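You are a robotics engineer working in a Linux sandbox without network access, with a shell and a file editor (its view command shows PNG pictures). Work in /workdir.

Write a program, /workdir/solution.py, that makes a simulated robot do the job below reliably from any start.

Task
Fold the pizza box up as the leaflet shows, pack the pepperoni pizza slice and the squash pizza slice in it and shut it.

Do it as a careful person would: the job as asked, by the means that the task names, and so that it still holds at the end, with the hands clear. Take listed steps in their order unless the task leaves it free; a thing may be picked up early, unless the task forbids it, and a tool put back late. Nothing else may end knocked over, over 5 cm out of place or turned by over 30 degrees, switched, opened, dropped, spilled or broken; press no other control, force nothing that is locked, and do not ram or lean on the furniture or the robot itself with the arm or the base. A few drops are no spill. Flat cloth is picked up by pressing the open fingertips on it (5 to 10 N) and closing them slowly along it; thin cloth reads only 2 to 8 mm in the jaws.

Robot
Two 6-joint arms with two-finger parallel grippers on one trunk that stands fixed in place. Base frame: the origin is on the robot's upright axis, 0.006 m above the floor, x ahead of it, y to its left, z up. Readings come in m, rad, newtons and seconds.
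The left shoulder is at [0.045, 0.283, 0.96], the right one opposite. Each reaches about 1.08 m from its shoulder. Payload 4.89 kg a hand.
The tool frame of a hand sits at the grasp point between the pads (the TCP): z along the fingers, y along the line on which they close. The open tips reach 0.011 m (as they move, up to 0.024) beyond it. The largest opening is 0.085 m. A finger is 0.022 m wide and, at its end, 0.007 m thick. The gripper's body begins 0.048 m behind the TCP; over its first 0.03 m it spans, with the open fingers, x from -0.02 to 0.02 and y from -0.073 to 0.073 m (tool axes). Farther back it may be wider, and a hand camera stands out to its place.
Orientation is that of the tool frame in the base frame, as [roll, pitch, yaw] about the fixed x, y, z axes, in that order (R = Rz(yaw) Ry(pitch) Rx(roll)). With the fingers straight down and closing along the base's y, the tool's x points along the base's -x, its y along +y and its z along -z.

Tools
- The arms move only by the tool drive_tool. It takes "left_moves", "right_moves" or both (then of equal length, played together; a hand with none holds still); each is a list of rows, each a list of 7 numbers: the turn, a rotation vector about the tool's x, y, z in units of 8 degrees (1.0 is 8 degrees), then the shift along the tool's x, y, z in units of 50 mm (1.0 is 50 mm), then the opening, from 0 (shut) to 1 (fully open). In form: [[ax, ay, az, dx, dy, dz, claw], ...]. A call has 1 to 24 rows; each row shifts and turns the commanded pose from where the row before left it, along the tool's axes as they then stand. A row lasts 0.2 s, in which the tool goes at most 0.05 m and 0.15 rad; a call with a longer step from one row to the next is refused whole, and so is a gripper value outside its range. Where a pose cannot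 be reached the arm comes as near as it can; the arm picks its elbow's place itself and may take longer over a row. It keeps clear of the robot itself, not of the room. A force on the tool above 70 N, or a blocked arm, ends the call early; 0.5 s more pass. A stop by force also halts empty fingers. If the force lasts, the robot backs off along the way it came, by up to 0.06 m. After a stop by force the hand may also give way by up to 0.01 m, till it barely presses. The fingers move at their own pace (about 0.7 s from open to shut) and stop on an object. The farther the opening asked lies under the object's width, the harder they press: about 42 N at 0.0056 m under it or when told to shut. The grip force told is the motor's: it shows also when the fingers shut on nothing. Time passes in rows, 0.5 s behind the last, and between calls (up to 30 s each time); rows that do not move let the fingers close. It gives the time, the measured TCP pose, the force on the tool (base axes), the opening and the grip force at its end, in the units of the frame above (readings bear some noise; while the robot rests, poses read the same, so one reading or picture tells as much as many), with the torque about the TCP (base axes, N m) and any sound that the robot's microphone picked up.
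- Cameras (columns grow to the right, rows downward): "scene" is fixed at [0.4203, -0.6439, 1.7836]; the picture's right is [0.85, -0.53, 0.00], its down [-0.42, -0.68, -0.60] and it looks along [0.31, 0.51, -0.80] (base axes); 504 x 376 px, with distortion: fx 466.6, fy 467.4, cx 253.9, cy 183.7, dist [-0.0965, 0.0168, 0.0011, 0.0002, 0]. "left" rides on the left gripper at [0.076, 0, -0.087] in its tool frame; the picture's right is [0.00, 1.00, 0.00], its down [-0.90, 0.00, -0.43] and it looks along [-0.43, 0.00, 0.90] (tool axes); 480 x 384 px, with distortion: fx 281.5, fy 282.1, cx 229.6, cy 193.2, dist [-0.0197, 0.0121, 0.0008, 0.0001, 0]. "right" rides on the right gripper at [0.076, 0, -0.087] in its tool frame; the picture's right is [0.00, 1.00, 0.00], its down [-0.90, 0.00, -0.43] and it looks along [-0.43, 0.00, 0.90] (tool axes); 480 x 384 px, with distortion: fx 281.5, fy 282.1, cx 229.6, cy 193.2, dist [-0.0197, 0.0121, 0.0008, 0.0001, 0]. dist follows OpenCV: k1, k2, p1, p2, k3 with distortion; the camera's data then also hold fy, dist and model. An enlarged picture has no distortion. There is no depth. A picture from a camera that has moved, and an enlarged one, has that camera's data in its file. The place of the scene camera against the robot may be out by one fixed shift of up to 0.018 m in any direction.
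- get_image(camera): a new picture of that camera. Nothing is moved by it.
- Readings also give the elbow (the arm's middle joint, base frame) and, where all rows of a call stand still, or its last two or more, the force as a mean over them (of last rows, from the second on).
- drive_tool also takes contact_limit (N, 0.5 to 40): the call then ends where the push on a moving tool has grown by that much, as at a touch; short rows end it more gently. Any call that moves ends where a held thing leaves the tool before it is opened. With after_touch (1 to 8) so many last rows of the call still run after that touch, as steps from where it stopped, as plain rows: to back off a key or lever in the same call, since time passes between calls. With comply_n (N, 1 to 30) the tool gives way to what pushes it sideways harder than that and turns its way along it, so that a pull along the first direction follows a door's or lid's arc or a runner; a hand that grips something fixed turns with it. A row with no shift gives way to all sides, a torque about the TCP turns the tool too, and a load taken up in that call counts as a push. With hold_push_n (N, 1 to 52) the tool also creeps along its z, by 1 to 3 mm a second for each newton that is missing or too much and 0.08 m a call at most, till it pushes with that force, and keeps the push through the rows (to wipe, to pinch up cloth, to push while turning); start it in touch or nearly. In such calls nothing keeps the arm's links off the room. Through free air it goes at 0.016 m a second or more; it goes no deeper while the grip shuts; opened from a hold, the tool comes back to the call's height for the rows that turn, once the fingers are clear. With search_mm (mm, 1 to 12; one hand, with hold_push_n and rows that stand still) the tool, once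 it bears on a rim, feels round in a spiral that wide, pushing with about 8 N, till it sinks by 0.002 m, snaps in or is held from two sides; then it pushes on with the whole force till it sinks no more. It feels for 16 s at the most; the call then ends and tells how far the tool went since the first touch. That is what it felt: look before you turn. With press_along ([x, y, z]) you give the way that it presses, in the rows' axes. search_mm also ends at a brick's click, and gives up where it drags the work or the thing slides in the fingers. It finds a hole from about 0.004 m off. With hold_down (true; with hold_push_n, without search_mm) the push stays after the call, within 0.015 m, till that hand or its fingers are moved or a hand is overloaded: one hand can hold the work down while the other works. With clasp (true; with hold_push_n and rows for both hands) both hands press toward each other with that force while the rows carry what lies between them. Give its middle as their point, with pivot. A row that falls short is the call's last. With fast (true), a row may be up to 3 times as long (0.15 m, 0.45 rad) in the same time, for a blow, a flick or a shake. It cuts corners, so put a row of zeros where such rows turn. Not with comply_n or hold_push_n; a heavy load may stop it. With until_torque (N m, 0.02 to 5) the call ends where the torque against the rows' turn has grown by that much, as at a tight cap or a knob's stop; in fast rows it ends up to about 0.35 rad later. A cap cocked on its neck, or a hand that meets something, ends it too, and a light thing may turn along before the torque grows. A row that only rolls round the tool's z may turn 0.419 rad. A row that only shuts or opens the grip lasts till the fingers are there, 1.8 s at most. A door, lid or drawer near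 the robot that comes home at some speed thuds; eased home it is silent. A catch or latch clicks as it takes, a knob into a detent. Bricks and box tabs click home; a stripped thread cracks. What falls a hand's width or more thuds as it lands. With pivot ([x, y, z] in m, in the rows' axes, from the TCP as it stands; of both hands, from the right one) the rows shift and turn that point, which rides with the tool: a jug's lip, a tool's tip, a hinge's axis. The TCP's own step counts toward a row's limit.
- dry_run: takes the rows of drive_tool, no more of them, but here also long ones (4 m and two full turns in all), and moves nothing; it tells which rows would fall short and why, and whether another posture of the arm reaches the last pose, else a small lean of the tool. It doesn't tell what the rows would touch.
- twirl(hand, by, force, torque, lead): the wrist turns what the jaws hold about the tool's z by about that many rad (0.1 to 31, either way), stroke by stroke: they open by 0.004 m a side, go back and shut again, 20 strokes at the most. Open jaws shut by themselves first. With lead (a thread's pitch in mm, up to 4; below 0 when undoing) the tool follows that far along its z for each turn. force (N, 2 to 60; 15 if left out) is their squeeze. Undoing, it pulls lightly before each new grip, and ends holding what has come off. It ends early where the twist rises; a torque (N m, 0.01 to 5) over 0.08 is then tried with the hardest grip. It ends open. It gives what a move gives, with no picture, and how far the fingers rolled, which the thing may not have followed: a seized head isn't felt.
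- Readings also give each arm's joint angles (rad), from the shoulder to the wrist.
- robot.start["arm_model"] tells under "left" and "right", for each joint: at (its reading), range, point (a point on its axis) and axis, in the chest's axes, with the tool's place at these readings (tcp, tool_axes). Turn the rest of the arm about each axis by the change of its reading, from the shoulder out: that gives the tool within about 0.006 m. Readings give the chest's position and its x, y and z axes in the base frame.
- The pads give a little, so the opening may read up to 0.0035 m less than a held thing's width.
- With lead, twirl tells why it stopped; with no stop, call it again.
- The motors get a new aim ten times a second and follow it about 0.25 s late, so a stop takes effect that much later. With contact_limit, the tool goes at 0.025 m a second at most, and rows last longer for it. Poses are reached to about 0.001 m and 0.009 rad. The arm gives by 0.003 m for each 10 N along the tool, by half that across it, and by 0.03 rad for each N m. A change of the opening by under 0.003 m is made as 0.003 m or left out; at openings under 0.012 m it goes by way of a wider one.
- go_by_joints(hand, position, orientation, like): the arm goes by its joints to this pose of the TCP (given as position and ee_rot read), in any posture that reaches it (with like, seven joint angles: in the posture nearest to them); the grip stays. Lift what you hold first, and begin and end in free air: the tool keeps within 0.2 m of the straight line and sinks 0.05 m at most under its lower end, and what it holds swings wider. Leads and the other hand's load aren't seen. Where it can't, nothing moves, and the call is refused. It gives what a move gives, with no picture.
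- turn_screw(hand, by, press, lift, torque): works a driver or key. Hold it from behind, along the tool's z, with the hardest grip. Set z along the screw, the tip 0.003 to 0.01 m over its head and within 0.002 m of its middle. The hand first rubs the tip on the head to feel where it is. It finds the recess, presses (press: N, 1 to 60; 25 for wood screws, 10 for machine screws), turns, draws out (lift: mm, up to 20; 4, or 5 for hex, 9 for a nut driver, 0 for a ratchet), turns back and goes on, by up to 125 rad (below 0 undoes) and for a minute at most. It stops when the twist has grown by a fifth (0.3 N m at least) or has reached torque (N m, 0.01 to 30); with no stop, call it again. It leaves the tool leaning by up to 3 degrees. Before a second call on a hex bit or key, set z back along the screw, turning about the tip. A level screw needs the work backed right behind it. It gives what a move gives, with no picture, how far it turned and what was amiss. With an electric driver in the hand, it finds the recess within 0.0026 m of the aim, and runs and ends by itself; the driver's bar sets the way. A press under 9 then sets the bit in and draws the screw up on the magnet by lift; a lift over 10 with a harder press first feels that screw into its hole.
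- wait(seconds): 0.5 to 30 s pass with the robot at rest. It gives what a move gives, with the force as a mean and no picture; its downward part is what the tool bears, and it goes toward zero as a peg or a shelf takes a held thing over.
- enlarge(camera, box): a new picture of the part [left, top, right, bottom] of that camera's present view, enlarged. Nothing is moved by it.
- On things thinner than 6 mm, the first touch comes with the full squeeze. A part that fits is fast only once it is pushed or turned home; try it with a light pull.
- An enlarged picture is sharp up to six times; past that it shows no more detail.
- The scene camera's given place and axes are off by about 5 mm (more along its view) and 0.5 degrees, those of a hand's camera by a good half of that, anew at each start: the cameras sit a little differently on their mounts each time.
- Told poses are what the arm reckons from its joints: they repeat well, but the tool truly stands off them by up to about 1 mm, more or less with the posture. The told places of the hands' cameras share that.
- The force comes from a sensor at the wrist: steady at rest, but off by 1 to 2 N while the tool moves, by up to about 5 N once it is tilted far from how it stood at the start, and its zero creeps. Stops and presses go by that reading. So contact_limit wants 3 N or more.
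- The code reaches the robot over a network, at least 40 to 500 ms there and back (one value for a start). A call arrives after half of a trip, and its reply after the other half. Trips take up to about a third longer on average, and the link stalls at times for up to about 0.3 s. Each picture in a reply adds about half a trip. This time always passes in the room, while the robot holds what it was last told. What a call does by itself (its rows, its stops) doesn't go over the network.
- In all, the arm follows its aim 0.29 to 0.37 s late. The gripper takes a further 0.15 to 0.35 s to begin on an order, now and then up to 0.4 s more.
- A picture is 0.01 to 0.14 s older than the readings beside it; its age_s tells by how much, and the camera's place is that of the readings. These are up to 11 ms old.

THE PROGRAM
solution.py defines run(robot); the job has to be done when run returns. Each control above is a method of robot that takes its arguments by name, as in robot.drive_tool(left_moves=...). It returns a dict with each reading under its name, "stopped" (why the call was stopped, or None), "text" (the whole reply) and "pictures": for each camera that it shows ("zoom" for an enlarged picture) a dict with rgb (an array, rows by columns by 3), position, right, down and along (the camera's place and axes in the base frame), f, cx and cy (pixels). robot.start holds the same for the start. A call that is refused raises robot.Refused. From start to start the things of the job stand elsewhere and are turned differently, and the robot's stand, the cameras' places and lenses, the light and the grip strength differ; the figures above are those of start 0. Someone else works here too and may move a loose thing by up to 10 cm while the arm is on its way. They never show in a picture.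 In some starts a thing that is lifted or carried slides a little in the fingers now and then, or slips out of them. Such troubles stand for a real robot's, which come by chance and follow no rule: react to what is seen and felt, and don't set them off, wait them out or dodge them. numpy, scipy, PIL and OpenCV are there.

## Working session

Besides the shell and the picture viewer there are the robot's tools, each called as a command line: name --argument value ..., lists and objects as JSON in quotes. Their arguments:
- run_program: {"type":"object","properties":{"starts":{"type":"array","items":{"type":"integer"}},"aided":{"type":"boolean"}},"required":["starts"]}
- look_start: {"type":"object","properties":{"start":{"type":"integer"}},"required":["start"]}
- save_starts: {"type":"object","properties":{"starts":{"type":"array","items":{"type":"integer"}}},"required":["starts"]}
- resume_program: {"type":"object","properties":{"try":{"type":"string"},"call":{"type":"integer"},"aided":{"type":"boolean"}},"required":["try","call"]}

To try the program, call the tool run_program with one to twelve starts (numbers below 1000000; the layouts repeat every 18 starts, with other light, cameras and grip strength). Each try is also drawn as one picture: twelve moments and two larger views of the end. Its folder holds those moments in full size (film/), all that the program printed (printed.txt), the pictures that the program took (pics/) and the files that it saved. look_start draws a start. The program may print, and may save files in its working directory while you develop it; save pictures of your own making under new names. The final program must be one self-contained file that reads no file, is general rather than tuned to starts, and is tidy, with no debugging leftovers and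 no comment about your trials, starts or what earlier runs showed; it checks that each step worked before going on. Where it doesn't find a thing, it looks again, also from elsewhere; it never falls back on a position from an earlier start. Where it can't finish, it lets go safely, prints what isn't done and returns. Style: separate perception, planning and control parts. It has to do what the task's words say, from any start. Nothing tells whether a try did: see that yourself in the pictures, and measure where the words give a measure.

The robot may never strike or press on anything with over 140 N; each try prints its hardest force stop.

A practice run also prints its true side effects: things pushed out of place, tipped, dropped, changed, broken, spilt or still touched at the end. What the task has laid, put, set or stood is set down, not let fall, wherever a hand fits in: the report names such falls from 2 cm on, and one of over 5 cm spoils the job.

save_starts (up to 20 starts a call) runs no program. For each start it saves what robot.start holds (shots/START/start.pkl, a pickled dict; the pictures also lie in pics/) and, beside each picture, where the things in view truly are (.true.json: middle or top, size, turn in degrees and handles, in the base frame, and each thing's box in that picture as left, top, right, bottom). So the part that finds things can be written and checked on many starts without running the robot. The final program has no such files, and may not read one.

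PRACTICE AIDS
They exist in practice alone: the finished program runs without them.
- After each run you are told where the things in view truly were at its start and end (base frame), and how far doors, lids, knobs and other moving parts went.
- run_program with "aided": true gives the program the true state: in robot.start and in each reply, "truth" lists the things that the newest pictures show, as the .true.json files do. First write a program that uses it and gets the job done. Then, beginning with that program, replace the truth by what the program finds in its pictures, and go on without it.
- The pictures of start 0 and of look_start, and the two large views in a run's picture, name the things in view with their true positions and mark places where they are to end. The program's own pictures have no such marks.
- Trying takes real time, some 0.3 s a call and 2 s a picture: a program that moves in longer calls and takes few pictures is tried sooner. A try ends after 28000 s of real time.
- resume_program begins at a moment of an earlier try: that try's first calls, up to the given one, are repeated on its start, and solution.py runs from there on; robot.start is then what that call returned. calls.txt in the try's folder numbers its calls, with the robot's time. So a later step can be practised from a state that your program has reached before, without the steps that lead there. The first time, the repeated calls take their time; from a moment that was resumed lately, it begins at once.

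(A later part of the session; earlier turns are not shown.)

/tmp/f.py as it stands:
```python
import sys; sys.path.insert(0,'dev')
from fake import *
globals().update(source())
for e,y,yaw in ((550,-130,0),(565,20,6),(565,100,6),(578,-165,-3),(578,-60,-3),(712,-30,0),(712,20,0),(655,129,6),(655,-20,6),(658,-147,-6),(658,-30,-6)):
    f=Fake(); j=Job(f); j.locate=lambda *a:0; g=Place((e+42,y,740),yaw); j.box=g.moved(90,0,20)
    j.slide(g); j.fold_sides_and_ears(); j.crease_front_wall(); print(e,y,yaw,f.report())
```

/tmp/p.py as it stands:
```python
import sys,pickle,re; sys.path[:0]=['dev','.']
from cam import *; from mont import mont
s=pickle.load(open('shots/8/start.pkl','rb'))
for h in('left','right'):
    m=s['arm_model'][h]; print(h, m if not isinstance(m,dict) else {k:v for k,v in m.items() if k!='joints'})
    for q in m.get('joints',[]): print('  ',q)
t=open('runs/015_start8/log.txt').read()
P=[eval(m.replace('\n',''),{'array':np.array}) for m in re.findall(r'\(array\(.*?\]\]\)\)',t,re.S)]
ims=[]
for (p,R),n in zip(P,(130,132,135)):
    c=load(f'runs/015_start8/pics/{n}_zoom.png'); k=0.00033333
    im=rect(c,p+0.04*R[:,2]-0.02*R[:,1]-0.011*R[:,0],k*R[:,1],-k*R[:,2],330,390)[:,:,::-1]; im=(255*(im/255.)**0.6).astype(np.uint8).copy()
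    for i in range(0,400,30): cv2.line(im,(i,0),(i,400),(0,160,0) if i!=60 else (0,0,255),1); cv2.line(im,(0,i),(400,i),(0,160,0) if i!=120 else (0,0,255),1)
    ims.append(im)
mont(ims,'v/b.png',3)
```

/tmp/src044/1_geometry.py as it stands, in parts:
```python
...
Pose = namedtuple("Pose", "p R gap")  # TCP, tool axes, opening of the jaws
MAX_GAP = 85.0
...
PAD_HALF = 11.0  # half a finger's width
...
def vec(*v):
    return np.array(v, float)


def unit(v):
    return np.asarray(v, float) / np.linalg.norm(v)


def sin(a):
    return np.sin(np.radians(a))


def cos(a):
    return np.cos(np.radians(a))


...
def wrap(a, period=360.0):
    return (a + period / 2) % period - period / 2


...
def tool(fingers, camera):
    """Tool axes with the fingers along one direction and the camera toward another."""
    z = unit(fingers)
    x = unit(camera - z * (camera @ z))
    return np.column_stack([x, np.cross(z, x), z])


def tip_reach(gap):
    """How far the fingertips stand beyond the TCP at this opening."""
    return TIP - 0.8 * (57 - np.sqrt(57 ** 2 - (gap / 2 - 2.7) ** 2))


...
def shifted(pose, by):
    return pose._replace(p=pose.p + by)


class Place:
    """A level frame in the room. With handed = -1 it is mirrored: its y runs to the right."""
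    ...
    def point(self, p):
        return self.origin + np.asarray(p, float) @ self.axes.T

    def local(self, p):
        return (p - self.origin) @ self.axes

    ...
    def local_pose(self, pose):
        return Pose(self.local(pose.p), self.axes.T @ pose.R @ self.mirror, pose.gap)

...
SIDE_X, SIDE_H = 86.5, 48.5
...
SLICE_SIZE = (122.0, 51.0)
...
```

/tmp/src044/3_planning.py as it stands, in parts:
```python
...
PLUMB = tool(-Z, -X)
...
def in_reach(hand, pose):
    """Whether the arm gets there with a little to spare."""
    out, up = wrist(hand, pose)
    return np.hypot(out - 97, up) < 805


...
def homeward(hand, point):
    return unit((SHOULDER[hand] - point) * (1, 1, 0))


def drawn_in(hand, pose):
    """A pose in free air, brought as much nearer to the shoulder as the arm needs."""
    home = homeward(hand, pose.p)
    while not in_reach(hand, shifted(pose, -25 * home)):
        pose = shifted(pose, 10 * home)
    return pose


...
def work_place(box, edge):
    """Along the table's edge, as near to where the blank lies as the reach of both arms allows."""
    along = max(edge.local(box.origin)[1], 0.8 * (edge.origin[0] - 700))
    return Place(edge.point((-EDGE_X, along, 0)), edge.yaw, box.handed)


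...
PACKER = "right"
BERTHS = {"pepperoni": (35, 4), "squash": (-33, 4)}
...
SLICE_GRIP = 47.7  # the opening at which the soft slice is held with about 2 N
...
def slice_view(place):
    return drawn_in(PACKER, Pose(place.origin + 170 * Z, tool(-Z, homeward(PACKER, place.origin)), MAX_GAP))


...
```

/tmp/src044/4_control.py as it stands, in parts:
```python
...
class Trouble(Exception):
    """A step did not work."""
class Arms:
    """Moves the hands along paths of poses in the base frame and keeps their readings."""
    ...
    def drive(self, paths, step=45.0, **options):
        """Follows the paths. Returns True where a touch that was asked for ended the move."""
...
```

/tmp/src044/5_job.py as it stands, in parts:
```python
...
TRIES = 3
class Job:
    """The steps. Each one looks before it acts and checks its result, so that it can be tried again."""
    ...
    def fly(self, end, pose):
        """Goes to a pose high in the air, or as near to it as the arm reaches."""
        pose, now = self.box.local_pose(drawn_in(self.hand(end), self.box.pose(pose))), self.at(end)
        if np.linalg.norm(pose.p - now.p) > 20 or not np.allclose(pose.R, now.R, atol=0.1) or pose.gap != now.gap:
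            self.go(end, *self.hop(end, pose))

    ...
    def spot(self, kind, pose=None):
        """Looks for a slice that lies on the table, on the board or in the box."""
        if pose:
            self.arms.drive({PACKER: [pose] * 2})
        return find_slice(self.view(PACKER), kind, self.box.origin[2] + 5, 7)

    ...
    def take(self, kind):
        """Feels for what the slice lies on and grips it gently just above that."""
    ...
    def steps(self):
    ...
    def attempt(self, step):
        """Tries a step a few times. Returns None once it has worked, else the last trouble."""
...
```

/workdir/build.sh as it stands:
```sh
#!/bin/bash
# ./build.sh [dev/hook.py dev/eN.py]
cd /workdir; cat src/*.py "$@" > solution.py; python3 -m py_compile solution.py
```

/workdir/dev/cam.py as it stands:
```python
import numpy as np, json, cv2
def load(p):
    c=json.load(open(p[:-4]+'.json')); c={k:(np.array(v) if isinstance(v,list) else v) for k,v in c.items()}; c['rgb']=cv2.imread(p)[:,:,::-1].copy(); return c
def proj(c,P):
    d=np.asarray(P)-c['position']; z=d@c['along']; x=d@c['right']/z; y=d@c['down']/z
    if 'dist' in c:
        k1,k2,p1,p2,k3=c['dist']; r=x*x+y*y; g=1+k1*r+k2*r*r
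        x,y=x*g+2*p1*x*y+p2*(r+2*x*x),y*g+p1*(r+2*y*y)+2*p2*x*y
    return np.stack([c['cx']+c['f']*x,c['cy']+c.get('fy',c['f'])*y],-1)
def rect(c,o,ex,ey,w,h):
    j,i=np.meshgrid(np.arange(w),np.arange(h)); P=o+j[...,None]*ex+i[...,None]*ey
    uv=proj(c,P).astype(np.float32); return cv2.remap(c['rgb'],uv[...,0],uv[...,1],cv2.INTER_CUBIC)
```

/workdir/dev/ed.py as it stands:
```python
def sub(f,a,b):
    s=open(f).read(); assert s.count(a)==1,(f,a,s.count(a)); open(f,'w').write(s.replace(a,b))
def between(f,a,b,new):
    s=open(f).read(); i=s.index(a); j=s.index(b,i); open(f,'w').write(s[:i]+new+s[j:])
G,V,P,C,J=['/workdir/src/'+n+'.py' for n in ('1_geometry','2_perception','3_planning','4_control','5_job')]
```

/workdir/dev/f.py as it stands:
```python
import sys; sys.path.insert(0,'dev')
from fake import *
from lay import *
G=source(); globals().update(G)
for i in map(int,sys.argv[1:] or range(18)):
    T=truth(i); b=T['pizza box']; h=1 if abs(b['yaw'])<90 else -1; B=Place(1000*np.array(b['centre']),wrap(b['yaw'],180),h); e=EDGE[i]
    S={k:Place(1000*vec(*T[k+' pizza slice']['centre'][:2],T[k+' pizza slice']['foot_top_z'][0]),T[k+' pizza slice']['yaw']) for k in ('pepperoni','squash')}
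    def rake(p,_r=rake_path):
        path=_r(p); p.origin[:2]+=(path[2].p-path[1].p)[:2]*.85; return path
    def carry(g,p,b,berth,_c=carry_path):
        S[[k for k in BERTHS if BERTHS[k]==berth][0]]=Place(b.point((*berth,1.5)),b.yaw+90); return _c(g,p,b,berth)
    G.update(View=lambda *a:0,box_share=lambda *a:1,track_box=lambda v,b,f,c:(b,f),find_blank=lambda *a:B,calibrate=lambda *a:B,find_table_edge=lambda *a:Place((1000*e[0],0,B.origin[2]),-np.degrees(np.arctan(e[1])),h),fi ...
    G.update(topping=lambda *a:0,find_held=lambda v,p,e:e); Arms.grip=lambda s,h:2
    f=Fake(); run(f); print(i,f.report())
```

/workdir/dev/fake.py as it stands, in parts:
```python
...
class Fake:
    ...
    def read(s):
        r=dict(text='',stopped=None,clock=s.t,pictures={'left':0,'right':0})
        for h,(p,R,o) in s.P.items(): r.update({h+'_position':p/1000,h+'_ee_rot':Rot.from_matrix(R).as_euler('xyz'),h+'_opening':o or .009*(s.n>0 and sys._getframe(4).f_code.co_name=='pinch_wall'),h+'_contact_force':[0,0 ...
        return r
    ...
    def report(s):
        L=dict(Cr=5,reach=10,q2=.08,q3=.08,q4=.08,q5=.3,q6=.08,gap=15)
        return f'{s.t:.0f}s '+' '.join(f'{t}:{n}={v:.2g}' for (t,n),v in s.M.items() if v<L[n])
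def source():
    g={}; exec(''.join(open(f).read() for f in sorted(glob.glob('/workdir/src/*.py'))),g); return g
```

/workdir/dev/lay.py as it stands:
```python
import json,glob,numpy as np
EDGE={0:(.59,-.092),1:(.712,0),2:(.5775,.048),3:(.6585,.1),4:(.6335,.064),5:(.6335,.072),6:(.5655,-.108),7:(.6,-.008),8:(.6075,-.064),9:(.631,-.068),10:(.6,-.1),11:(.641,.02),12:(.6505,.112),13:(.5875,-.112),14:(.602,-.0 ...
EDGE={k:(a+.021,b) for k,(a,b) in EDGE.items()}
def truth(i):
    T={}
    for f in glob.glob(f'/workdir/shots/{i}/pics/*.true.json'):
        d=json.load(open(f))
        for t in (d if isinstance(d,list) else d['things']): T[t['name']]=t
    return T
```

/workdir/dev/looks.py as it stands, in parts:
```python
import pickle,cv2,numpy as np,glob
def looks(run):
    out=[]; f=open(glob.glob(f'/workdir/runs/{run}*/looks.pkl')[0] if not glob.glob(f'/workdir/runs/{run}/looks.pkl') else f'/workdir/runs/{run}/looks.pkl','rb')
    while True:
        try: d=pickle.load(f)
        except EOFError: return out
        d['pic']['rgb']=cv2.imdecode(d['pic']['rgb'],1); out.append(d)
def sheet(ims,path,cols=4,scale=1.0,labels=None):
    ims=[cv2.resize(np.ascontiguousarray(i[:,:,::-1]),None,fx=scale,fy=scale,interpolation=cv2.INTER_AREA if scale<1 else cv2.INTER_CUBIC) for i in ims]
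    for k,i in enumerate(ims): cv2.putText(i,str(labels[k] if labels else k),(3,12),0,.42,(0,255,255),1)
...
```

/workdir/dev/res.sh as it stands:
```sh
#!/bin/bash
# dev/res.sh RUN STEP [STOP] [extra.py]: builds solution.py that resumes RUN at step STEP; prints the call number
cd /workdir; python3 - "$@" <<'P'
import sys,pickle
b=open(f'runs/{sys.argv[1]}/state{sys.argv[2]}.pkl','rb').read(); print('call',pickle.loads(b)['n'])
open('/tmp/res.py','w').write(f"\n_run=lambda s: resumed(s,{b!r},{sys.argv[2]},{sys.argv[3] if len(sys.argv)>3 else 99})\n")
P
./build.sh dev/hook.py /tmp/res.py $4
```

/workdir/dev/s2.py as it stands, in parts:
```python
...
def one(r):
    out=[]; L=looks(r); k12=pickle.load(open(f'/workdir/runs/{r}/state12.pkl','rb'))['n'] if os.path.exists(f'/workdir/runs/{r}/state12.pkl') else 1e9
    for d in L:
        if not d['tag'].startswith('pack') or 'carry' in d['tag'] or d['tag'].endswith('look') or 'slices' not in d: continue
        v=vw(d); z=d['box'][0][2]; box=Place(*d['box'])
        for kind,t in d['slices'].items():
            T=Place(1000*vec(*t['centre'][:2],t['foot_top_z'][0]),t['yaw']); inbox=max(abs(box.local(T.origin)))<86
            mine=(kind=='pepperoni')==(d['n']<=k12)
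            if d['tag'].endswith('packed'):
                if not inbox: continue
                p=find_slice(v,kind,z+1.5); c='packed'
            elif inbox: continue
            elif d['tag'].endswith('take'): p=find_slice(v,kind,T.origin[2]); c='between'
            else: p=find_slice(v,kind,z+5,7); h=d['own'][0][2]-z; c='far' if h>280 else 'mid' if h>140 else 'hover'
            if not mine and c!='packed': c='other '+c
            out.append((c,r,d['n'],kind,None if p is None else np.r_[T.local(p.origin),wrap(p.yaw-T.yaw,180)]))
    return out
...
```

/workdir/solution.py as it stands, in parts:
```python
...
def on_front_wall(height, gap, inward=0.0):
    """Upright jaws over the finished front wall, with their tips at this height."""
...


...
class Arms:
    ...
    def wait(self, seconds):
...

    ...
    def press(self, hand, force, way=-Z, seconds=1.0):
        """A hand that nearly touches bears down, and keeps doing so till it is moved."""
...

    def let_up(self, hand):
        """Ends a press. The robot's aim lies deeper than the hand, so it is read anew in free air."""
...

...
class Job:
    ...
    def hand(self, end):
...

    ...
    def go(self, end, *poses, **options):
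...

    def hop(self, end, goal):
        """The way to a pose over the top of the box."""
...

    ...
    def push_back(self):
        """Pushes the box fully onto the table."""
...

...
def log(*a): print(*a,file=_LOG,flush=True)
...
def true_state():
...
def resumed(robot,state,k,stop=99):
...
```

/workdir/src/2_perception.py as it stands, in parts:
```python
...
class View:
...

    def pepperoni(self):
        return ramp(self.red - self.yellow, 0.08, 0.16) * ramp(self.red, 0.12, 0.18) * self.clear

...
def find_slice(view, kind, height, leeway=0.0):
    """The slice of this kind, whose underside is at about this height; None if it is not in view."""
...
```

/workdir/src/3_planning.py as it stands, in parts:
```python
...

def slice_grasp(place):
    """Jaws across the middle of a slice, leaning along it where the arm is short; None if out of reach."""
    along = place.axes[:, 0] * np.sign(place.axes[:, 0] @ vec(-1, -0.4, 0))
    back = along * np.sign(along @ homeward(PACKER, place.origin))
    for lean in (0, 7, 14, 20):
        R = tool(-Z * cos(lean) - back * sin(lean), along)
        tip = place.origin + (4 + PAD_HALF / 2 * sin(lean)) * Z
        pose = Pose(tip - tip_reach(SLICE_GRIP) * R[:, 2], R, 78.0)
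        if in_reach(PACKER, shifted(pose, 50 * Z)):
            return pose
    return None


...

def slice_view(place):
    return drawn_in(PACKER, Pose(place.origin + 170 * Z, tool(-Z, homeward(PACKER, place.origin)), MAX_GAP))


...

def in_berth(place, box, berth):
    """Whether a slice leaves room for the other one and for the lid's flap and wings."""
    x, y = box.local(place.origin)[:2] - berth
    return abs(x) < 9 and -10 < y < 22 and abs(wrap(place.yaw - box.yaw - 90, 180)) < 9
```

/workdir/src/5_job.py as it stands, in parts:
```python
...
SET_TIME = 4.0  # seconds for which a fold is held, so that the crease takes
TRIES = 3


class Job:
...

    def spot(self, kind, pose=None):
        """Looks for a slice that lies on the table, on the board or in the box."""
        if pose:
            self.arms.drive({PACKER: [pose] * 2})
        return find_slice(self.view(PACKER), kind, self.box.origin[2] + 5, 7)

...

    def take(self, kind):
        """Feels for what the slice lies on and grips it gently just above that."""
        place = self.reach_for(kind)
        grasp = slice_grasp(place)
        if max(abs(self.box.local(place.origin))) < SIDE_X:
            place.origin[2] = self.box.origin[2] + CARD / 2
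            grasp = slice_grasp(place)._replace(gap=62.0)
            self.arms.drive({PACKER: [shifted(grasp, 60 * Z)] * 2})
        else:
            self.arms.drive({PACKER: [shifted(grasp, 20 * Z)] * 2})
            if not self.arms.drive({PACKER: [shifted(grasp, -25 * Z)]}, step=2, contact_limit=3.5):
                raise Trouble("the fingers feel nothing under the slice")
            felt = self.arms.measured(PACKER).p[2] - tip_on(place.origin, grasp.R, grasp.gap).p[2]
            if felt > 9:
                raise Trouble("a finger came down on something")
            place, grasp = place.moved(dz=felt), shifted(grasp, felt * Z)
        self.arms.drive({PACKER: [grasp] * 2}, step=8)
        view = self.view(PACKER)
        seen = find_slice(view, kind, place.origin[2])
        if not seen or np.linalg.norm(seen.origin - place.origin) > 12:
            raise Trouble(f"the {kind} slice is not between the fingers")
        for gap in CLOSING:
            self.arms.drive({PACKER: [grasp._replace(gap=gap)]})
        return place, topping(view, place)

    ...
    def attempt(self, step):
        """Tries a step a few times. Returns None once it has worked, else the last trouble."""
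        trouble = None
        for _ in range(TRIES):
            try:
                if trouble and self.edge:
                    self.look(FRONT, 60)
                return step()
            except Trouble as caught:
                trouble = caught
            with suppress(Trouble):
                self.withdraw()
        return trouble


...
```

```bash
cd /workdir && cat > /tmp/e.py <<'E'
exec(open('/workdir/dev/ed.py').read())
between(P,'def slice_grasp(place):','def slice_view(place)','''def jaws_across(way, spot, gap, leans):
    """Fingertips just over a spot, leaning along a way as little as the arm's reach asks for; None if out of reach."""
    camera, back = (way * np.sign(way @ toward) for toward in (vec(-1, -0.4, 0), homeward(PACKER, spot)))
    for lean in leans:
        R = tool(-Z * cos(lean) - back * sin(lean), camera)
        pose = Pose(spot + (4 + PAD_HALF * 0.7 * sin(lean)) * Z - tip_reach(gap) * R[:, 2], R, gap)
        if in_reach(PACKER, shifted(pose, 50 * Z)):
            return pose
    return None


def slice_grasp(place):
    """Open jaws across the middle of a slice; None if it is out of reach."""
    pose = jaws_across(place.axes[:, 0], place.origin, SLICE_GRIP, (0, 7, 14, 20))
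    return pose and pose._replace(gap=78.0)


def shove_path(place, axis, distance):
    """Two fingertips push a slice along one of its own axes; None if they cannot get behind it."""
    way = place.axes[:, axis] * np.sign(distance)
    behind = place.origin - (SLICE_SIZE[axis] / 2 + PAD_HALF + 20) * way + 2 * Z
    start = jaws_across(way, behind, SLICE_SIZE[1 - axis] / 2 - 5, range(0, 65, 5))
    travel = abs(distance) + 20
    return start and [shifted(start, along * way + up * Z)
                      for along, up in ((0, 45), (0, 0), (travel, 2), (travel - 5, 55))]


def rake_path(place):
    """Draws a slice that lies too far off toward the robot."""
    home = homeward(PACKER, place.origin) @ place.axes
    axis = int(abs(home[1]) > 0.5)
    return shove_path(place, axis, 85 * np.sign(home[axis]))


def parting_paths(place, other):
    """Where the other slice leaves no room for a finger, pushes the two past each other lengthwise."""
    fingers = [(x, y, 0) for x in (-14, 14) for y in (-56, -39, 39, 56)]
    if not (abs(other.local(place.point(fingers))[:, :2]) < np.divide(SLICE_SIZE, 2)).all(1).any():
        return []
    ahead = place.local(other.origin)[0]
    apart = place.axes[:, 0] * np.copysign(max(88 - abs(ahead), 20) / 2, ahead)
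    return [shove_path(place, 0, -apart @ place.axes[:, 0]), shove_path(other, 0, apart @ other.axes[:, 0])]


''')
between(J,'    def spot(self, kind, pose=None):','    def take(self, kind):','''    def spot(self, pose=None):
        """The slices that are seen from a pose, on the table, on the board or in the box."""
        if pose:
            self.arms.drive({PACKER: [pose] * 2})
        view = self.view(PACKER)
        return {kind: place for kind in BERTHS if (place := find_slice(view, kind, self.box.origin[2] + 5, 7))}

    def locate(self, kind):
        for x, y in ((740, -350), (680, -120), (680, -560), (850, -200), (850, -500), (620, 80)):
            slices = self.spot(drawn_in(PACKER, Pose(vec(x, y, self.box.origin[2] + 330), PLUMB, MAX_GAP)))
            if kind in slices:
                self.fly(-self.box.handed, self.box.local_pose(slice_view(slices[kind])))
                slices = self.spot()
            if kind in slices:
                return slices[kind]
        raise Trouble(f"the {kind} slice is not to be seen")

    def shove(self, path):
        if path is None:
            raise Trouble("the fingers cannot get behind a slice")
        self.arms.drive({PACKER: [drawn_in(PACKER, shifted(path[0], 25 * Z))] * 3 + path[:1]})
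        self.arms.drive({PACKER: path[1:]}, step=10)

    def reach_for(self, kind):
        """Brings the open jaws over a slice, following it for as long as it is found elsewhere."""
        place = None
        for _ in range(10):
            place = place or self.locate(kind)
            grasp = slice_grasp(place)
            if grasp is None:
                shoves = [rake_path(place)]
            else:
                others = self.spot(shifted(grasp, 60 * Z))
                before, place = place, others.pop(kind, None)
                if not (place and np.linalg.norm(place.origin - before.origin) < 15 and slice_grasp(place)):
                    continue
                shoves = [path for other in others.values() for path in parting_paths(place, other)]
                if not shoves or in_box(place, self.box):
                    return place
            for path in shoves:
                self.shove(path)
            place = None
        raise Trouble(f"the {kind} slice cannot be reached")

''')
sub(J,'        if max(abs(self.box.local(place.origin))) < SIDE_X:\n','        if in_box(place, self.box):\n')
sub(P,'def in_berth(place','''def in_box(place, box):
    return max(abs(box.local(place.origin))) < SIDE_X


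def in_berth(place''')
sub(J,'''        trouble = None
        for _ in range(TRIES):''','''        trouble = None
        for _ in range(ATTEMPTS):''')
sub(J,'TRIES = 3\n','TRIES, ATTEMPTS = 3, 5  # of a single move, and of a whole step\n')
E
python3 /tmp/e.py; time python3 dev/f.py | awk 'NF>2'; cat dev/fake.py | head -80
```

```text
1 561s fold_side/fold_long_flap:reach=2.8
"""kinematic stand-in: joint margins and arm-arm clearance per step"""
import sys,glob,numpy as np
from scipy.spatial.transform import Rotation as Rot
def arm(h,p,R,o=0):
    m=np.array([1,1,1.]) if h=='right' else np.array([1,-1,1.]); B=np.array([60,-420,960.]); Z=np.array([0,0,1.])
    z=R[:,2]*m; x=R[:,0]*m; y=R[:,1]*m; p=p*m; C=p-242*z-B
    q1=np.arctan2(C[1],C[0])-np.arcsin(min(1,134/np.hypot(C[0],C[1])))
    er=np.array([np.cos(q1),np.sin(q1),0]); el=np.array([-er[1],er[0],0])
    a5=np.cross(z,el); a5/=np.linalg.norm(a5); W=C-100*a5; d=np.hypot(W@er,W[2]); dd=min(d,816.8)
    q5=np.arccos(z@el); q6=np.arctan2(np.cross(-a5,x)@z,-a5@x)
    q3=np.pi-np.arccos((425**2+392**2-dd*dd)/(2*425*392)); q2=np.arctan2(W@er,W[2])-np.arccos((425**2+dd*dd-392**2)/(2*425*dd))
    q4=q2+q3+np.arctan2(a5[2],a5@er); E=425*(er*np.sin(q2)+Z*np.cos(q2))
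    caps=[(B+E+7*el,B+W-127*el,45),(B+W-170*el,B+W,45),(B+W-60*a5,B+C,45),(B+C-60*z,p-120*z,42),(p-80*z,p-120*z,38),(p-55*z-15*y,p-55*z+15*y,22),(p-105*z+40*x,p-100*z+80*x,22)]
    g=o*500; t=p+(24-13*(o/.085)**2)*z
    for a in (-1,1):
        for b in (-1,1): caps+=[(t-6*z+a*(g+6)*y+5*b*x,t-42*z+a*(g+6)*y+5*b*x,6.5),(t-48*z+a*(g+19)*y+11*b*x,p-66*z+a*(52+g*.3)*y+11*b*x,9),(p-66*z+a*(52+g*.3)*y+11*b*x,p-85*z+a*30*y+11*b*x,9)]
    return dict(Cr=C@er-255,reach=816.8-d,q2=1.955-q2,q3=2.862-q3,q4=4.765-q4,q5=min(q5,np.pi-q5),q6=q6),[(a*m,b*m,r) for a,b,r in caps]
T=np.linspace(0,1,9)[:,None]
def balls(c): return np.vstack([a+(b-a)*T for a,b,r in c]),np.repeat([r for *_,r in c],len(T))
class Fake:
    class Refused(Exception): pass
    def __init__(s):
        R=np.diag([-1.,1,-1]); s.P={'left':[np.array([550,250,1050.]),R,.085],'right':[np.array([500,-400,1050.]),R,.085]}; s.t=0; s.n=0; s.M={}; s.F={}; s.q6={'left':0,'right':0}; s.start=s.read()
    def read(s):
        r=dict(text='',stopped=None,clock=s.t,pictures={'left':0,'right':0})
        for h,(p,R,o) in s.P.items(): r.update({h+'_position':p/1000,h+'_ee_rot':Rot.from_matrix(R).as_euler('xyz'),h+'_opening':o or .009*(s.n>0 and sys._getframe(4).f_code.co_name=='pinch_wall'),h+'_contact_force':[0,0,s.F.get(h,0)],h+'_grasp_force':0})
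        return r
    def wait(s,seconds): s.t+=seconds; return s.read()
    def get_image(s,**k): return s.read()
    def drive_tool(s,**k):
        f=sys._getframe(1)
        while f.f_code.co_name in ('drive','go','press','both','<lambda>','spot','swing_by_rim','fly','let_up'): f=f.f_back
        tag=f.f_code.co_name; tag=f.f_back.f_code.co_name+'/'+tag if tag in('hold','park','look','fold_long_flap','start_far_flap') else tag
        mv={h:k[h+'_moves'] for h in s.P if h+'_moves' in k}; s.n+=1; s.t+=.9; s.F.update({h:k.get('hold_push_n',0) for h in mv})
        for i in range(len(next(iter(mv.values())))):
            s.t+=.2; cs={}
            for h,(p,R,o) in s.P.items():
                if h in mv:
                    r=np.array(mv[h][i]); assert np.linalg.norm(r[3:6])<=1 and np.radians(8)*np.linalg.norm(r[:3])<=.15
                    s.P[h]=[p+R@r[3:6]*50,R@Rot.from_rotvec(r[:3]*8,degrees=True).as_matrix(),r[6]*.085]
                q,cs[h]=arm(h,*s.P[h]); s.q6[h]+=(q['q6']-s.q6[h]+np.pi)%(2*np.pi)-np.pi; q['q6']=3.054-abs(s.q6[h])
                if h in mv:
                    for n,v in q.items(): s.M[tag,n]=min(s.M.get((tag,n),1e9),v)
            (a,ra),(b,rb)=balls(cs['left']),balls(cs['right'])
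            s.M[tag,'gap']=min(s.M.get((tag,'gap'),1e9),(np.linalg.norm(a[:,None]-b,axis=2)-ra[:,None]-rb).min())
        r=s.read()
        if k.get('contact_limit',99)<5: s.P['right'][0]+=(0,0,12); r=s.read(); r['stopped']='as was asked'
        if k.get('hold_push_n')==32: r['text']='click click'
        return r
    def report(s):
        L=dict(Cr=5,reach=10,q2=.08,q3=.08,q4=.08,q5=.3,q6=.08,gap=15)
        return f'{s.t:.0f}s '+' '.join(f'{t}:{n}={v:.2g}' for (t,n),v in s.M.items() if v<L[n])
def source():
    g={}; exec(''.join(open(f).read() for f in sorted(glob.glob('/workdir/src/*.py'))),g); return g
real	0m45.404s
user	0m45.224s
sys	0m0.052s
```

```bash
cd /workdir && cat > dev/f2.py <<'E'
"""offline reach check of the packing steps alone, with the pepperoni put close to the squash"""
import sys; sys.path.insert(0,'dev')
from fake import *
from lay import *
G=source(); globals().update(G); _s=shove_path; _c=carry_path; _shove=Job.shove
for i in map(int,sys.argv[1:] or range(18)):
  for near in (100,65):
    T=truth(i); b=T['pizza box']; h=1 if abs(b['yaw'])<90 else -1; B=Place(1000*np.array(b['centre']),wrap(b['yaw'],180),h); e=EDGE[i]
    S={k:Place(1000*vec(*T[k+' pizza slice']['centre'][:2],T[k+' pizza slice']['foot_top_z'][0]),T[k+' pizza slice']['yaw']) for k in ('pepperoni','squash')}
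    S['pepperoni'].origin=S['squash'].origin+near*unit(S['pepperoni'].origin-S['squash'].origin); todo={}; n=[]
    def sp(p,axis,d):
        path=_s(p,axis,d); todo[id(path)]=(p,axis,d); return path
    def shove(s,path):
        _shove(s,path); p,axis,d=todo[id(path)]; p.origin+=d*p.axes[:,axis]; n.append(f"{axis}:{d:.0f}/{np.degrees(np.arccos(-path[0].R[2,2])):.0f}")
    def carry(g,p,b,berth):
        S[[k for k in BERTHS if BERTHS[k]==berth][0]]=Place(b.point((*berth,1.5)),b.yaw+90); return _c(g,p,b,berth)
    G.update(View=lambda *a:0,track_box=lambda v,b,f,c:(b,f),find_slice=lambda v,k,*a:S[k],shove_path=sp,carry_path=carry,topping=lambda *a:0,find_held=lambda v,p,e:e); Arms.grip=lambda s,h:2; Job.shove=shove
    f=Fake(); j=Job(f); j.edge=Place((1000*e[0],0,B.origin[2]),-np.degrees(np.arctan(e[1])),h); j.box=work_place(B,j.edge)
    t=[j.attempt(s) for _,s in j.steps()[11:13]]
    print(i,near,*n,f.report(),*[x for x in t if x])
E
python3 dev/f2.py; grep -n EDGE dev/lay.py | cut -c1-200
```

```text
0 100 82s 
0 65 0:-42/0 0:42/0 101s 
1 100 83s 
1 65 0:-42/10 0:41/0 102s 
2 100 80s 
2 65 0:-42/0 0:41/0 101s 
3 100 86s 
3 65 0:-42/0 0:42/0 109s 
4 100 84s 
4 65 0:-42/0 0:42/20 106s 
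5 100 83s 
5 65 0:-42/0 0:41/20 104s 
6 100 82s 
6 65 0:-42/0 0:42/0 101s 
7 100 81s 
7 65 0:-42/0 0:42/15 101s 
8 100 80s 
8 65 0:-42/10 0:41/0 100s 
9 100 82s 
9 65 0:-42/0 0:42/15 102s 
10 100 87s 
10 65 0:-42/0 0:42/0 113s 
11 100 83s 
11 65 0:-41/10 0:41/0 102s 
12 100 81s 
12 65 0:-42/0 0:41/0 101s 
13 100 82s 
13 65 0:-42/0 0:41/5 103s 
14 100 82s 
14 65 0:-42/0 0:42/0 103s 
15 100 83s 
15 65 0:-41/0 0:41/30 106s 
16 100 1:-85/40 102s 
16 65 0:-41/40 0:-21/30 0:-10/25 1:-85/40 181s 
17 100 86s 
17 65 0:-42/0 0:42/0 106s 
2:EDGE={0:(.59,-.092),1:(.712,0),2:(.5775,.048),3:(.6585,.1),4:(.6335,.064),5:(.6335,.072),6:(.5655,-.108),7:(.6,-.008),8:(.6075,-.064),9:(.631,-.068),10:(.6,-.1),11:(.641,.02),12:(.6505,.112),13:(.58
3:EDGE={k:(a+.021,b) for k,(a,b) in EDGE.items()}
```

```bash
cd /workdir && cat > /tmp/e.py <<'E'
exec(open('/workdir/dev/ed.py').read())
between(J,'    def shove(self, path):','    def reach_for(self, kind):','''    def shove(self, path):
        self.arms.drive({PACKER: [drawn_in(PACKER, shifted(path[0], 25 * Z))] * 3 + path[:1]})
        self.arms.drive({PACKER: path[1:]}, step=10)

''')
sub(J,'''            for path in shoves:
                self.shove(path)
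''','''            if not any(shoves):
                break
            for path in filter(None, shoves):
                self.shove(path)
''')
E
python3 /tmp/e.py; python3 dev/f2.py 16; dev/res.sh 044_start33 11; sed -n '176,181p' runs/044_start33/calls.txt | cut -c1-120
```

```text
16 100 1:-85/40 102s 
16 65 0:-41/40 0:-21/30 0:-10/25 1:-85/40 145s 
call 178
176 441.6 s drive_tool
177 445.9 s drive_tool
178 445.9 s get_image
179 446.7 s get_image
180 447.3 s get_image
181 450.2 s drive_tool
```

resume_program --try "044_start33" --call 178 --aided true

```text
start 33: the program ran to its end; ended at 613 s after 92 calls; force stops 0; side effects: none; picture: runs/045_start33/film.png
truly, at the start (base frame, m): pizza box middle [0.741, 0.014, 0.749], turned 16.0 degrees; pepperoni pizza slice middle [0.863, -0.304, 0.767], turned -86.0 degrees; pizza box inside top [0.74, 0.015, 0.75], turned 16.0 degrees; squash pizza slice middle [0.963, -0.305, 0.767], turned -93.0 degrees; pizza box left lid wing middle [0.582, 0.207, 0.749], turned to 0.0 degrees (shut 90.0, open 0.0); pizza box left back ear middle [0.603, 0.095, 0.749], turned to 0.0 degrees (shut 90.0, open 0.0); pizza box lid middle [0.679, 0.231, 0.749], turned to 0.0 degrees (shut 90.0, open 0.0); pizza box back wall middle [0.709, 0.125, 0.749], turned to -0.0 degrees (shut 90.0, open 0.0); pizza box left side middle [0.634, -0.016, 0.749], turned to 0.0 degrees (shut 90.0, open 0.0); pizza box lid flap middle [0.651, 0.333, 0.749], turned to 0.0 degrees (shut 90.0, open 0.0); pizza box left front ear middle [0.666, -0.129, 0.749], turned to -0.0 degrees (shut 90.0, open 0.0); pizza box right lid wing middle [0.776, 0.262, 0.749], turned to 0.0 degrees (shut 90.0, open 0.0); pizza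 box right back ear middle [0.816, 0.154, 0.749], turned to 0.0 degrees (shut 90.0, open 0.0); pizza box inner wall middle [0.787, -0.15, 0.749], turned to 0.0 degrees (shut 90.0, open 0.0); pizza box wall top middle [0.779, -0.124, 0.749], turned to -0.0 degrees (shut 90.0, open 0.0); pizza box front wall middle [0.772, -0.098, 0.749], turned to -0.0 degrees (shut 90.0, open 0.0)
truly, at the end (base frame, m): pizza box middle [0.707, -0.001, 0.749], turned 3.0 degrees; pepperoni pizza slice middle [0.745, -0.003, 0.76], turned -88.0 degrees; pizza box inside top [0.707, 0.001, 0.75], turned 3.0 degrees; pizza box lid middle [0.707, 0.006, 0.799], turned to 91.0 degrees (shut 90.0, open 0.0); pizza box wall top middle [0.712, -0.089, 0.796], turned to 92.9 degrees (shut 90.0, open 0.0); pizza box lid flap middle [0.711, -0.081, 0.782], turned to 88.3 degrees (shut 90.0, open 0.0); pizza box left lid wing middle [0.626, -0.002, 0.781], turned to 94.9 degrees (shut 90.0, open 0.0); pizza box right lid wing middle [0.788, 0.007, 0.781], turned to 93.4 degrees (shut 90.0, open 0.0); pizza box left side middle [0.621, -0.006, 0.773], turned to 91.6 degrees (shut 90.0, open 0.0); pizza box inner wall middle [0.711, -0.086, 0.773], turned to 86.2 degrees (shut 90.0, open 0.0); pizza box right side middle [0.793, 0.003, 0.773], turned to 91.5 degrees (shut 90.0, open 0.0); pizza box front wall middle [0.712, -0.093, 0.773], turned to 89.4 degrees (shut 90.0, open 0.0); pizza box back wall middle [0.702, 0.092, 0.773], turned to 87.3 degrees (shut 90.0, open 0.0); pizza box left front ear middle [0.655, -0.092, 0.772], turned to 89.6 degrees (shut 90.0, open 0.0); pizza box left back ear middle [0.644, 0.084, 0.772], turned to 90.0 degrees (shut 90.0, open 0.0); pizza box right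 front ear middle [0.768, -0.086, 0.772], turned to 89.6 degrees (shut 90.0, open 0.0)
truly, parts that move: pizza box left lid wing turns from 90 (shut) to 0 (open) degrees: 0 at the start, 0 to 161.9 on the way, 94.9 at the end; pizza box left back ear turns from 90 (shut) to 0 (open) degrees: 0 at the start, -69 to 160.5 on the way, 90 at the end; pizza box lid turns from 90 (shut) to 0 (open) degrees: 0 at the start, -29.6 to 93.3 on the way, 91 at the end; pizza box back wall turns from 90 (shut) to 0 (open) degrees: -0 at the start, -0 to 90.6 on the way, 87.3 at the end; pizza box left side turns from 90 (shut) to 0 (open) degrees: 0 at the start, 0 to 157.9 on the way, 91.6 at the end; pizza box lid flap turns from 90 (shut) to 0 (open) degrees: 0 at the start, 0 to 134.2 on the way, 88.3 at the end; pizza box left front ear turns from 90 (shut) to 0 (open) degrees: -0 at the start, -69 to 145.5 on the way, 89.6 at the end; pizza box right lid wing turns from 90 (shut) to 0 (open) degrees: 0 at the start, 0 to 159.9 on the way, 93.4 at the end
```

```bash
cd /workdir && awk '/== 11/,/== 13/' runs/045_start33/log.txt | grep -v "look err" | cut -c1-120; cat > /tmp/a.py <<'E'
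exec(open('/workdir/dev/p.py').read())
L=[d for d in looks('045_start33') if 'take' in d['tag']]
sheet([d['pic']['rgb'] for d in L],'/workdir/v/a.png',4,0.6,[d['n'] for d in L])
E
python3 /tmp/a.py
```

```text
== 11 pack the pepperoni slice call 178 t 445.9
181 spot BW35 RW94
185 spot pep[893,-301,767,-87,0]
190 shove pep[891,-261,767,-87,0]
192 shove squ[959,-351,767,-94,0]
200 take >>stopped in row 18 (right hand): the force on the tool changed by as much as was asked; the commanded pose now
206 take grip 47.5/2.9
207 carry pep[890,-262,774,-87,0] grip 47.5/2.4
208 carry pep[670,2,795,-87,1] grip 47.5/2.5
210 carry pep[671,-2,760,-87,0] grip 47.5/3.1
== 12 pack the squash slice call 215 t 509.2
225 take >>stopped in row 21 (right hand): the force on the tool changed by as much as was asked; the commanded pose now
231 take grip 48.6/1.9 >>stopped in row 1 (right hand): the held thing left the tool; the commanded pose is now the meas
233 carry squ[959,-351,775,-94,0]
234 carry squ[633,-52,822,-87,0]
235 carry squ[603,0,794,-87,0]
237 carry squ[603,0,760,-87,0] grip 48.6/1.7
== 13 shut the lid call 242 t 552.6
```

View /workdir/v/a.png

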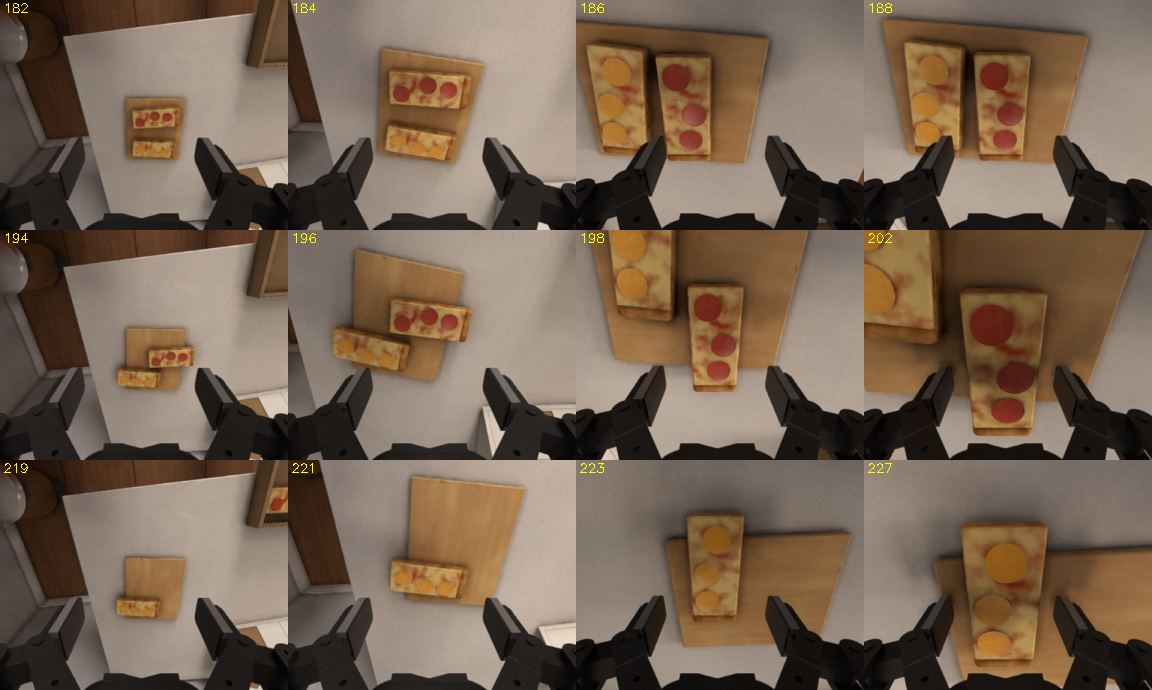

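```bash
cd /workdir; cat > dev/e_lid.py <<'E'

def st(tag):
    f=true_state()[1]; log(f"** {tag}: BW{f['back wall']:.1f} LD{f['lid']:.1f} slope {180-f['back wall']-f['lid']:.1f} FL{f['flap']:.1f} FW{f['front wall']:.1f}")
def _run(s):
    j=resumed(s,STATE,14,14); A=j.arms; st('start')
    for _ in range(2): A.wait(30); st('wait 30')
    j.go(FRONT, *j.hop(FRONT,on_front_wall(70,0,5)),*[on_front_wall(z, 0, 5) for z in (70, 58, 53)])
    A.press(j.hand(FRONT),18,seconds=2); st('pressed, no prop'); A.wait(6); st('held')
    A.let_up(j.hand(FRONT)); st('up')
    for t in (2,5,23,30): A.wait(t); st(f'wait {t}')
    j.go(FRONT,*[on_front_wall(z, 0, 25) for z in (70, 58, 53)])
    A.press(j.hand(FRONT),8,seconds=2); st('pressed inboard'); A.wait(6); st('held')
    A.let_up(j.hand(FRONT)); st('up')
    for t in (2,5,23,30): A.wait(t); st(f'wait {t}')
    j.push_back(); st('pushed')
    for t in (30,30): A.wait(t); st(f'wait {t}')
E
sed -i 's|write(f"\\n_run=lambda s: resumed(s,{b!r},|write(f"\\nSTATE={b!r}\\n_run=lambda s: resumed(s,STATE,|' dev/res.sh; dev/res.sh 045_start33 14 14 dev/e_lid.py; tail -3 runs/045_start33/calls.txt; head -3 runs/045_start33/calls.txt; tail -c 1100 solution.py | head -5 | cut -c1-100
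```

```text
call 265
268 610.1 s drive_tool
269 612.4 s drive_tool
270 612.5 s get_image
1 2.4 s drive_tool
2 2.4 s get_image
3 2.6 s get_image
xf0\xbf\x94t\x94bG\x00\x00\x00\x00\x00\x00\x00\x00\x87\x94u\x8c\x08pressing\x94\x8f\x94\x8c\x06click
_run=lambda s: resumed(s,STATE,14,14)

def st(tag):
    f=true_state()[1]; log(f"** {tag}: BW{f['back wall']:.1f} LD{f['lid']:.1f} slope {180-f['back wa
```

resume_program --try "045_start33" --call 265 --aided true

```text
start 33: the program ran to its end; ended at 887 s after 25 calls; force stops 0; side effects: none; picture: runs/046_start33/film.png
truly, at the start (base frame, m): pizza box middle [0.741, 0.014, 0.749], turned 16.0 degrees; pepperoni pizza slice middle [0.863, -0.304, 0.767], turned -86.0 degrees; pizza box inside top [0.74, 0.015, 0.75], turned 16.0 degrees; squash pizza slice middle [0.963, -0.305, 0.767], turned -93.0 degrees; pizza box left lid wing middle [0.582, 0.207, 0.749], turned to 0.0 degrees (shut 90.0, open 0.0); pizza box left back ear middle [0.603, 0.095, 0.749], turned to 0.0 degrees (shut 90.0, open 0.0); pizza box lid middle [0.679, 0.231, 0.749], turned to 0.0 degrees (shut 90.0, open 0.0); pizza box back wall middle [0.709, 0.125, 0.749], turned to -0.0 degrees (shut 90.0, open 0.0); pizza box left side middle [0.634, -0.016, 0.749], turned to 0.0 degrees (shut 90.0, open 0.0); pizza box lid flap middle [0.651, 0.333, 0.749], turned to 0.0 degrees (shut 90.0, open 0.0); pizza box left front ear middle [0.666, -0.129, 0.749], turned to -0.0 degrees (shut 90.0, open 0.0); pizza box right lid wing middle [0.776, 0.262, 0.749], turned to 0.0 degrees (shut 90.0, open 0.0); pizza box right back ear middle [0.816, 0.154, 0.749], turned to 0.0 degrees (shut 90.0, open 0.0); pizza box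 inner wall middle [0.787, -0.15, 0.749], turned to 0.0 degrees (shut 90.0, open 0.0); pizza box wall top middle [0.779, -0.124, 0.749], turned to -0.0 degrees (shut 90.0, open 0.0); pizza box front wall middle [0.772, -0.098, 0.749], turned to -0.0 degrees (shut 90.0, open 0.0)
truly, at the end (base frame, m): pizza box middle [0.707, -0.002, 0.749], turned 3.0 degrees; pizza box inside top [0.707, 0.0, 0.75], turned 3.0 degrees; pizza box lid middle [0.707, 0.005, 0.794], turned to 94.3 degrees (shut 90.0, open 0.0); pizza box wall top middle [0.712, -0.09, 0.796], turned to 93.6 degrees (shut 90.0, open 0.0); pizza box left lid wing middle [0.627, -0.001, 0.775], turned to 94.9 degrees (shut 90.0, open 0.0); pizza box right lid wing middle [0.788, 0.007, 0.775], turned to 93.4 degrees (shut 90.0, open 0.0); pizza box left side middle [0.621, -0.006, 0.773], turned to 91.6 degrees (shut 90.0, open 0.0); pizza box lid flap middle [0.711, -0.082, 0.771], turned to 85.4 degrees (shut 90.0, open 0.0); pizza box inner wall middle [0.711, -0.086, 0.773], turned to 85.6 degrees (shut 90.0, open 0.0); pizza box right side middle [0.793, 0.003, 0.773], turned to 91.5 degrees (shut 90.0, open 0.0); pizza box back wall middle [0.702, 0.091, 0.773], turned to 87.5 degrees (shut 90.0, open 0.0); pizza box front wall middle [0.712, -0.093, 0.773], turned to 89.4 degrees (shut 90.0, open 0.0); pizza box left back ear middle [0.644, 0.084, 0.772], turned to 89.5 degrees (shut 90.0, open 0.0); pizza box right back ear middle [0.762, 0.09, 0.772], turned to 89.8 degrees (shut 90.0, open 0.0)
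truly, parts that move: pizza box left lid wing turns from 90 (shut) to 0 (open) degrees: 0 at the start, 0 to 95.1 on the way, 94.9 at the end; pizza box left back ear turns from 90 (shut) to 0 (open) degrees: 0 at the start, 0 to 92.7 on the way, 89.5 at the end; pizza box lid turns from 90 (shut) to 0 (open) degrees: 0 at the start, -13.2 to 94.7 on the way, 94.3 at the end; pizza box back wall turns from 90 (shut) to 0 (open) degrees: -0 at the start, -0 to 90.6 on the way, 87.5 at the end; pizza box left side turns from 90 (shut) to 0 (open) degrees: 0 at the start, 0 to 91.6 on the way, 91.6 at the end; pizza box lid flap turns from 90 (shut) to 0 (open) degrees: 0 at the start, 0 to 103 on the way, 85.4 at the end; pizza box left front ear turns from 90 (shut) to 0 (open) degrees: -0 at the start, -0 to -0 on the way, -0 at the end; pizza box right lid wing turns from 90 (shut) to 0 (open) degrees: 0 at the start, 0 to 93.6 on the way, 93.4 at the end
```

```bash
cd /workdir && cat runs/046*/log.txt | cut -c1-140
```

```text
0 run LS92 RS92 LB90 RB91 FW89 WT93 IW86 BW87 LD92 LW95 RW93 FL88 piz[635,-5,749,3,0] pep[673,-6,760,-87,0] squ[603,-5,760,-87,0]
** start: BW87.3 LD91.7 slope 1.0 FL87.7 FW89.4
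** wait 30: BW87.3 LD91.7 slope 1.0 FL87.7 FW89.4
** wait 30: BW87.3 LD91.7 slope 1.0 FL87.7 FW89.4
269 _run R[-4,0,18]
** pressed, no prop: BW87.5 LD93.2 slope -0.7 FL86.5 FW89.8
** held: BW87.5 LD93.2 slope -0.7 FL86.5 FW89.8
** up: BW87.5 LD93.2 slope -0.7 FL86.5 FW89.4
** wait 2: BW87.5 LD93.2 slope -0.7 FL86.5 FW89.4
** wait 5: BW87.5 LD93.2 slope -0.7 FL86.5 FW89.4
** wait 23: BW87.5 LD93.2 slope -0.7 FL86.5 FW89.4
** wait 30: BW87.5 LD93.2 slope -0.7 FL86.5 FW89.4
277 _run LD95 FL85 R[-2,0,7]
** pressed inboard: BW87.5 LD94.6 slope -2.1 FL85.1 FW89.4
** held: BW87.5 LD94.7 slope -2.2 FL85.0 FW89.4
** up: BW87.5 LD94.6 slope -2.1 FL85.1 FW89.4
** wait 2: BW87.5 LD94.6 slope -2.1 FL85.1 FW89.4
** wait 5: BW87.5 LD94.6 slope -2.1 FL85.1 FW89.4
** wait 23: BW87.5 LD94.6 slope -2.1 FL85.1 FW89.4
** wait 30: BW87.5 LD94.6 slope -2.1 FL85.1 FW89.4
285 push_back piz[707,-2,749,3,0] pep[744,-3,760,-88,0] squ[676,-1,760,-87,0]
  look err [ 0.6 -3.2 -0.1]
** pushed: BW87.5 LD94.3 slope -1.8 FL85.4 FW89.4
** wait 30: BW87.5 LD94.3 slope -1.8 FL85.4 FW89.4
** wait 30: BW87.5 LD94.3 slope -1.8 FL85.4 FW89.4
```

```bash
cd /workdir; ls v | head -80; grep -l enlarge runs/*/calls.txt | head
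```

```text
036_start16.png
036_start17.png
036_start6.png
a.png
b.png
m0.png
m1.png
runs/002_start15/calls.txt
runs/003_start9/calls.txt
runs/006_start6/calls.txt
runs/007_start6/calls.txt
runs/015_start8/calls.txt
```

```bash
cd /workdir && ls runs/002_start15/pics runs/003_start9/pics | grep -v json | tr '\n' ' '; python3 - <<'E'
import cv2,glob,numpy as np
fs=sorted(glob.glob('/workdir/runs/00[23]*/pics/*zoom*.png'))
ims=[cv2.resize(cv2.imread(f),(300,240)) for f in fs]
for i,f in zip(ims,fs): cv2.putText(i,f.split('/')[-3][:3]+f.split('/')[-1],(3,12),0,.4,(0,0,255),1)
while len(ims)%5: ims.append(ims[0]*0)
cv2.imwrite('/workdir/v/a.png',np.vstack([np.hstack(ims[r:r+5]) for r in range(0,len(ims),5)]))
E
```

```text
runs/002_start15/pics: 000_left.png 000_right.png 000_scene.png 001_zoom.png 002_zoom.png 003_zoom.png 004_zoom.png 005_zoom.png 006_zoom.png 007_zoom.png 008_zoom.png 009_zoom.png 010_zoom.png  runs/003_start9/pics: 000_left.png 000_right.png 000_scene.png 002_left.png 005_left.png 010_left.png 011_zoom.png 028_zoom.png 029_left.png 038_zoom.png 
```

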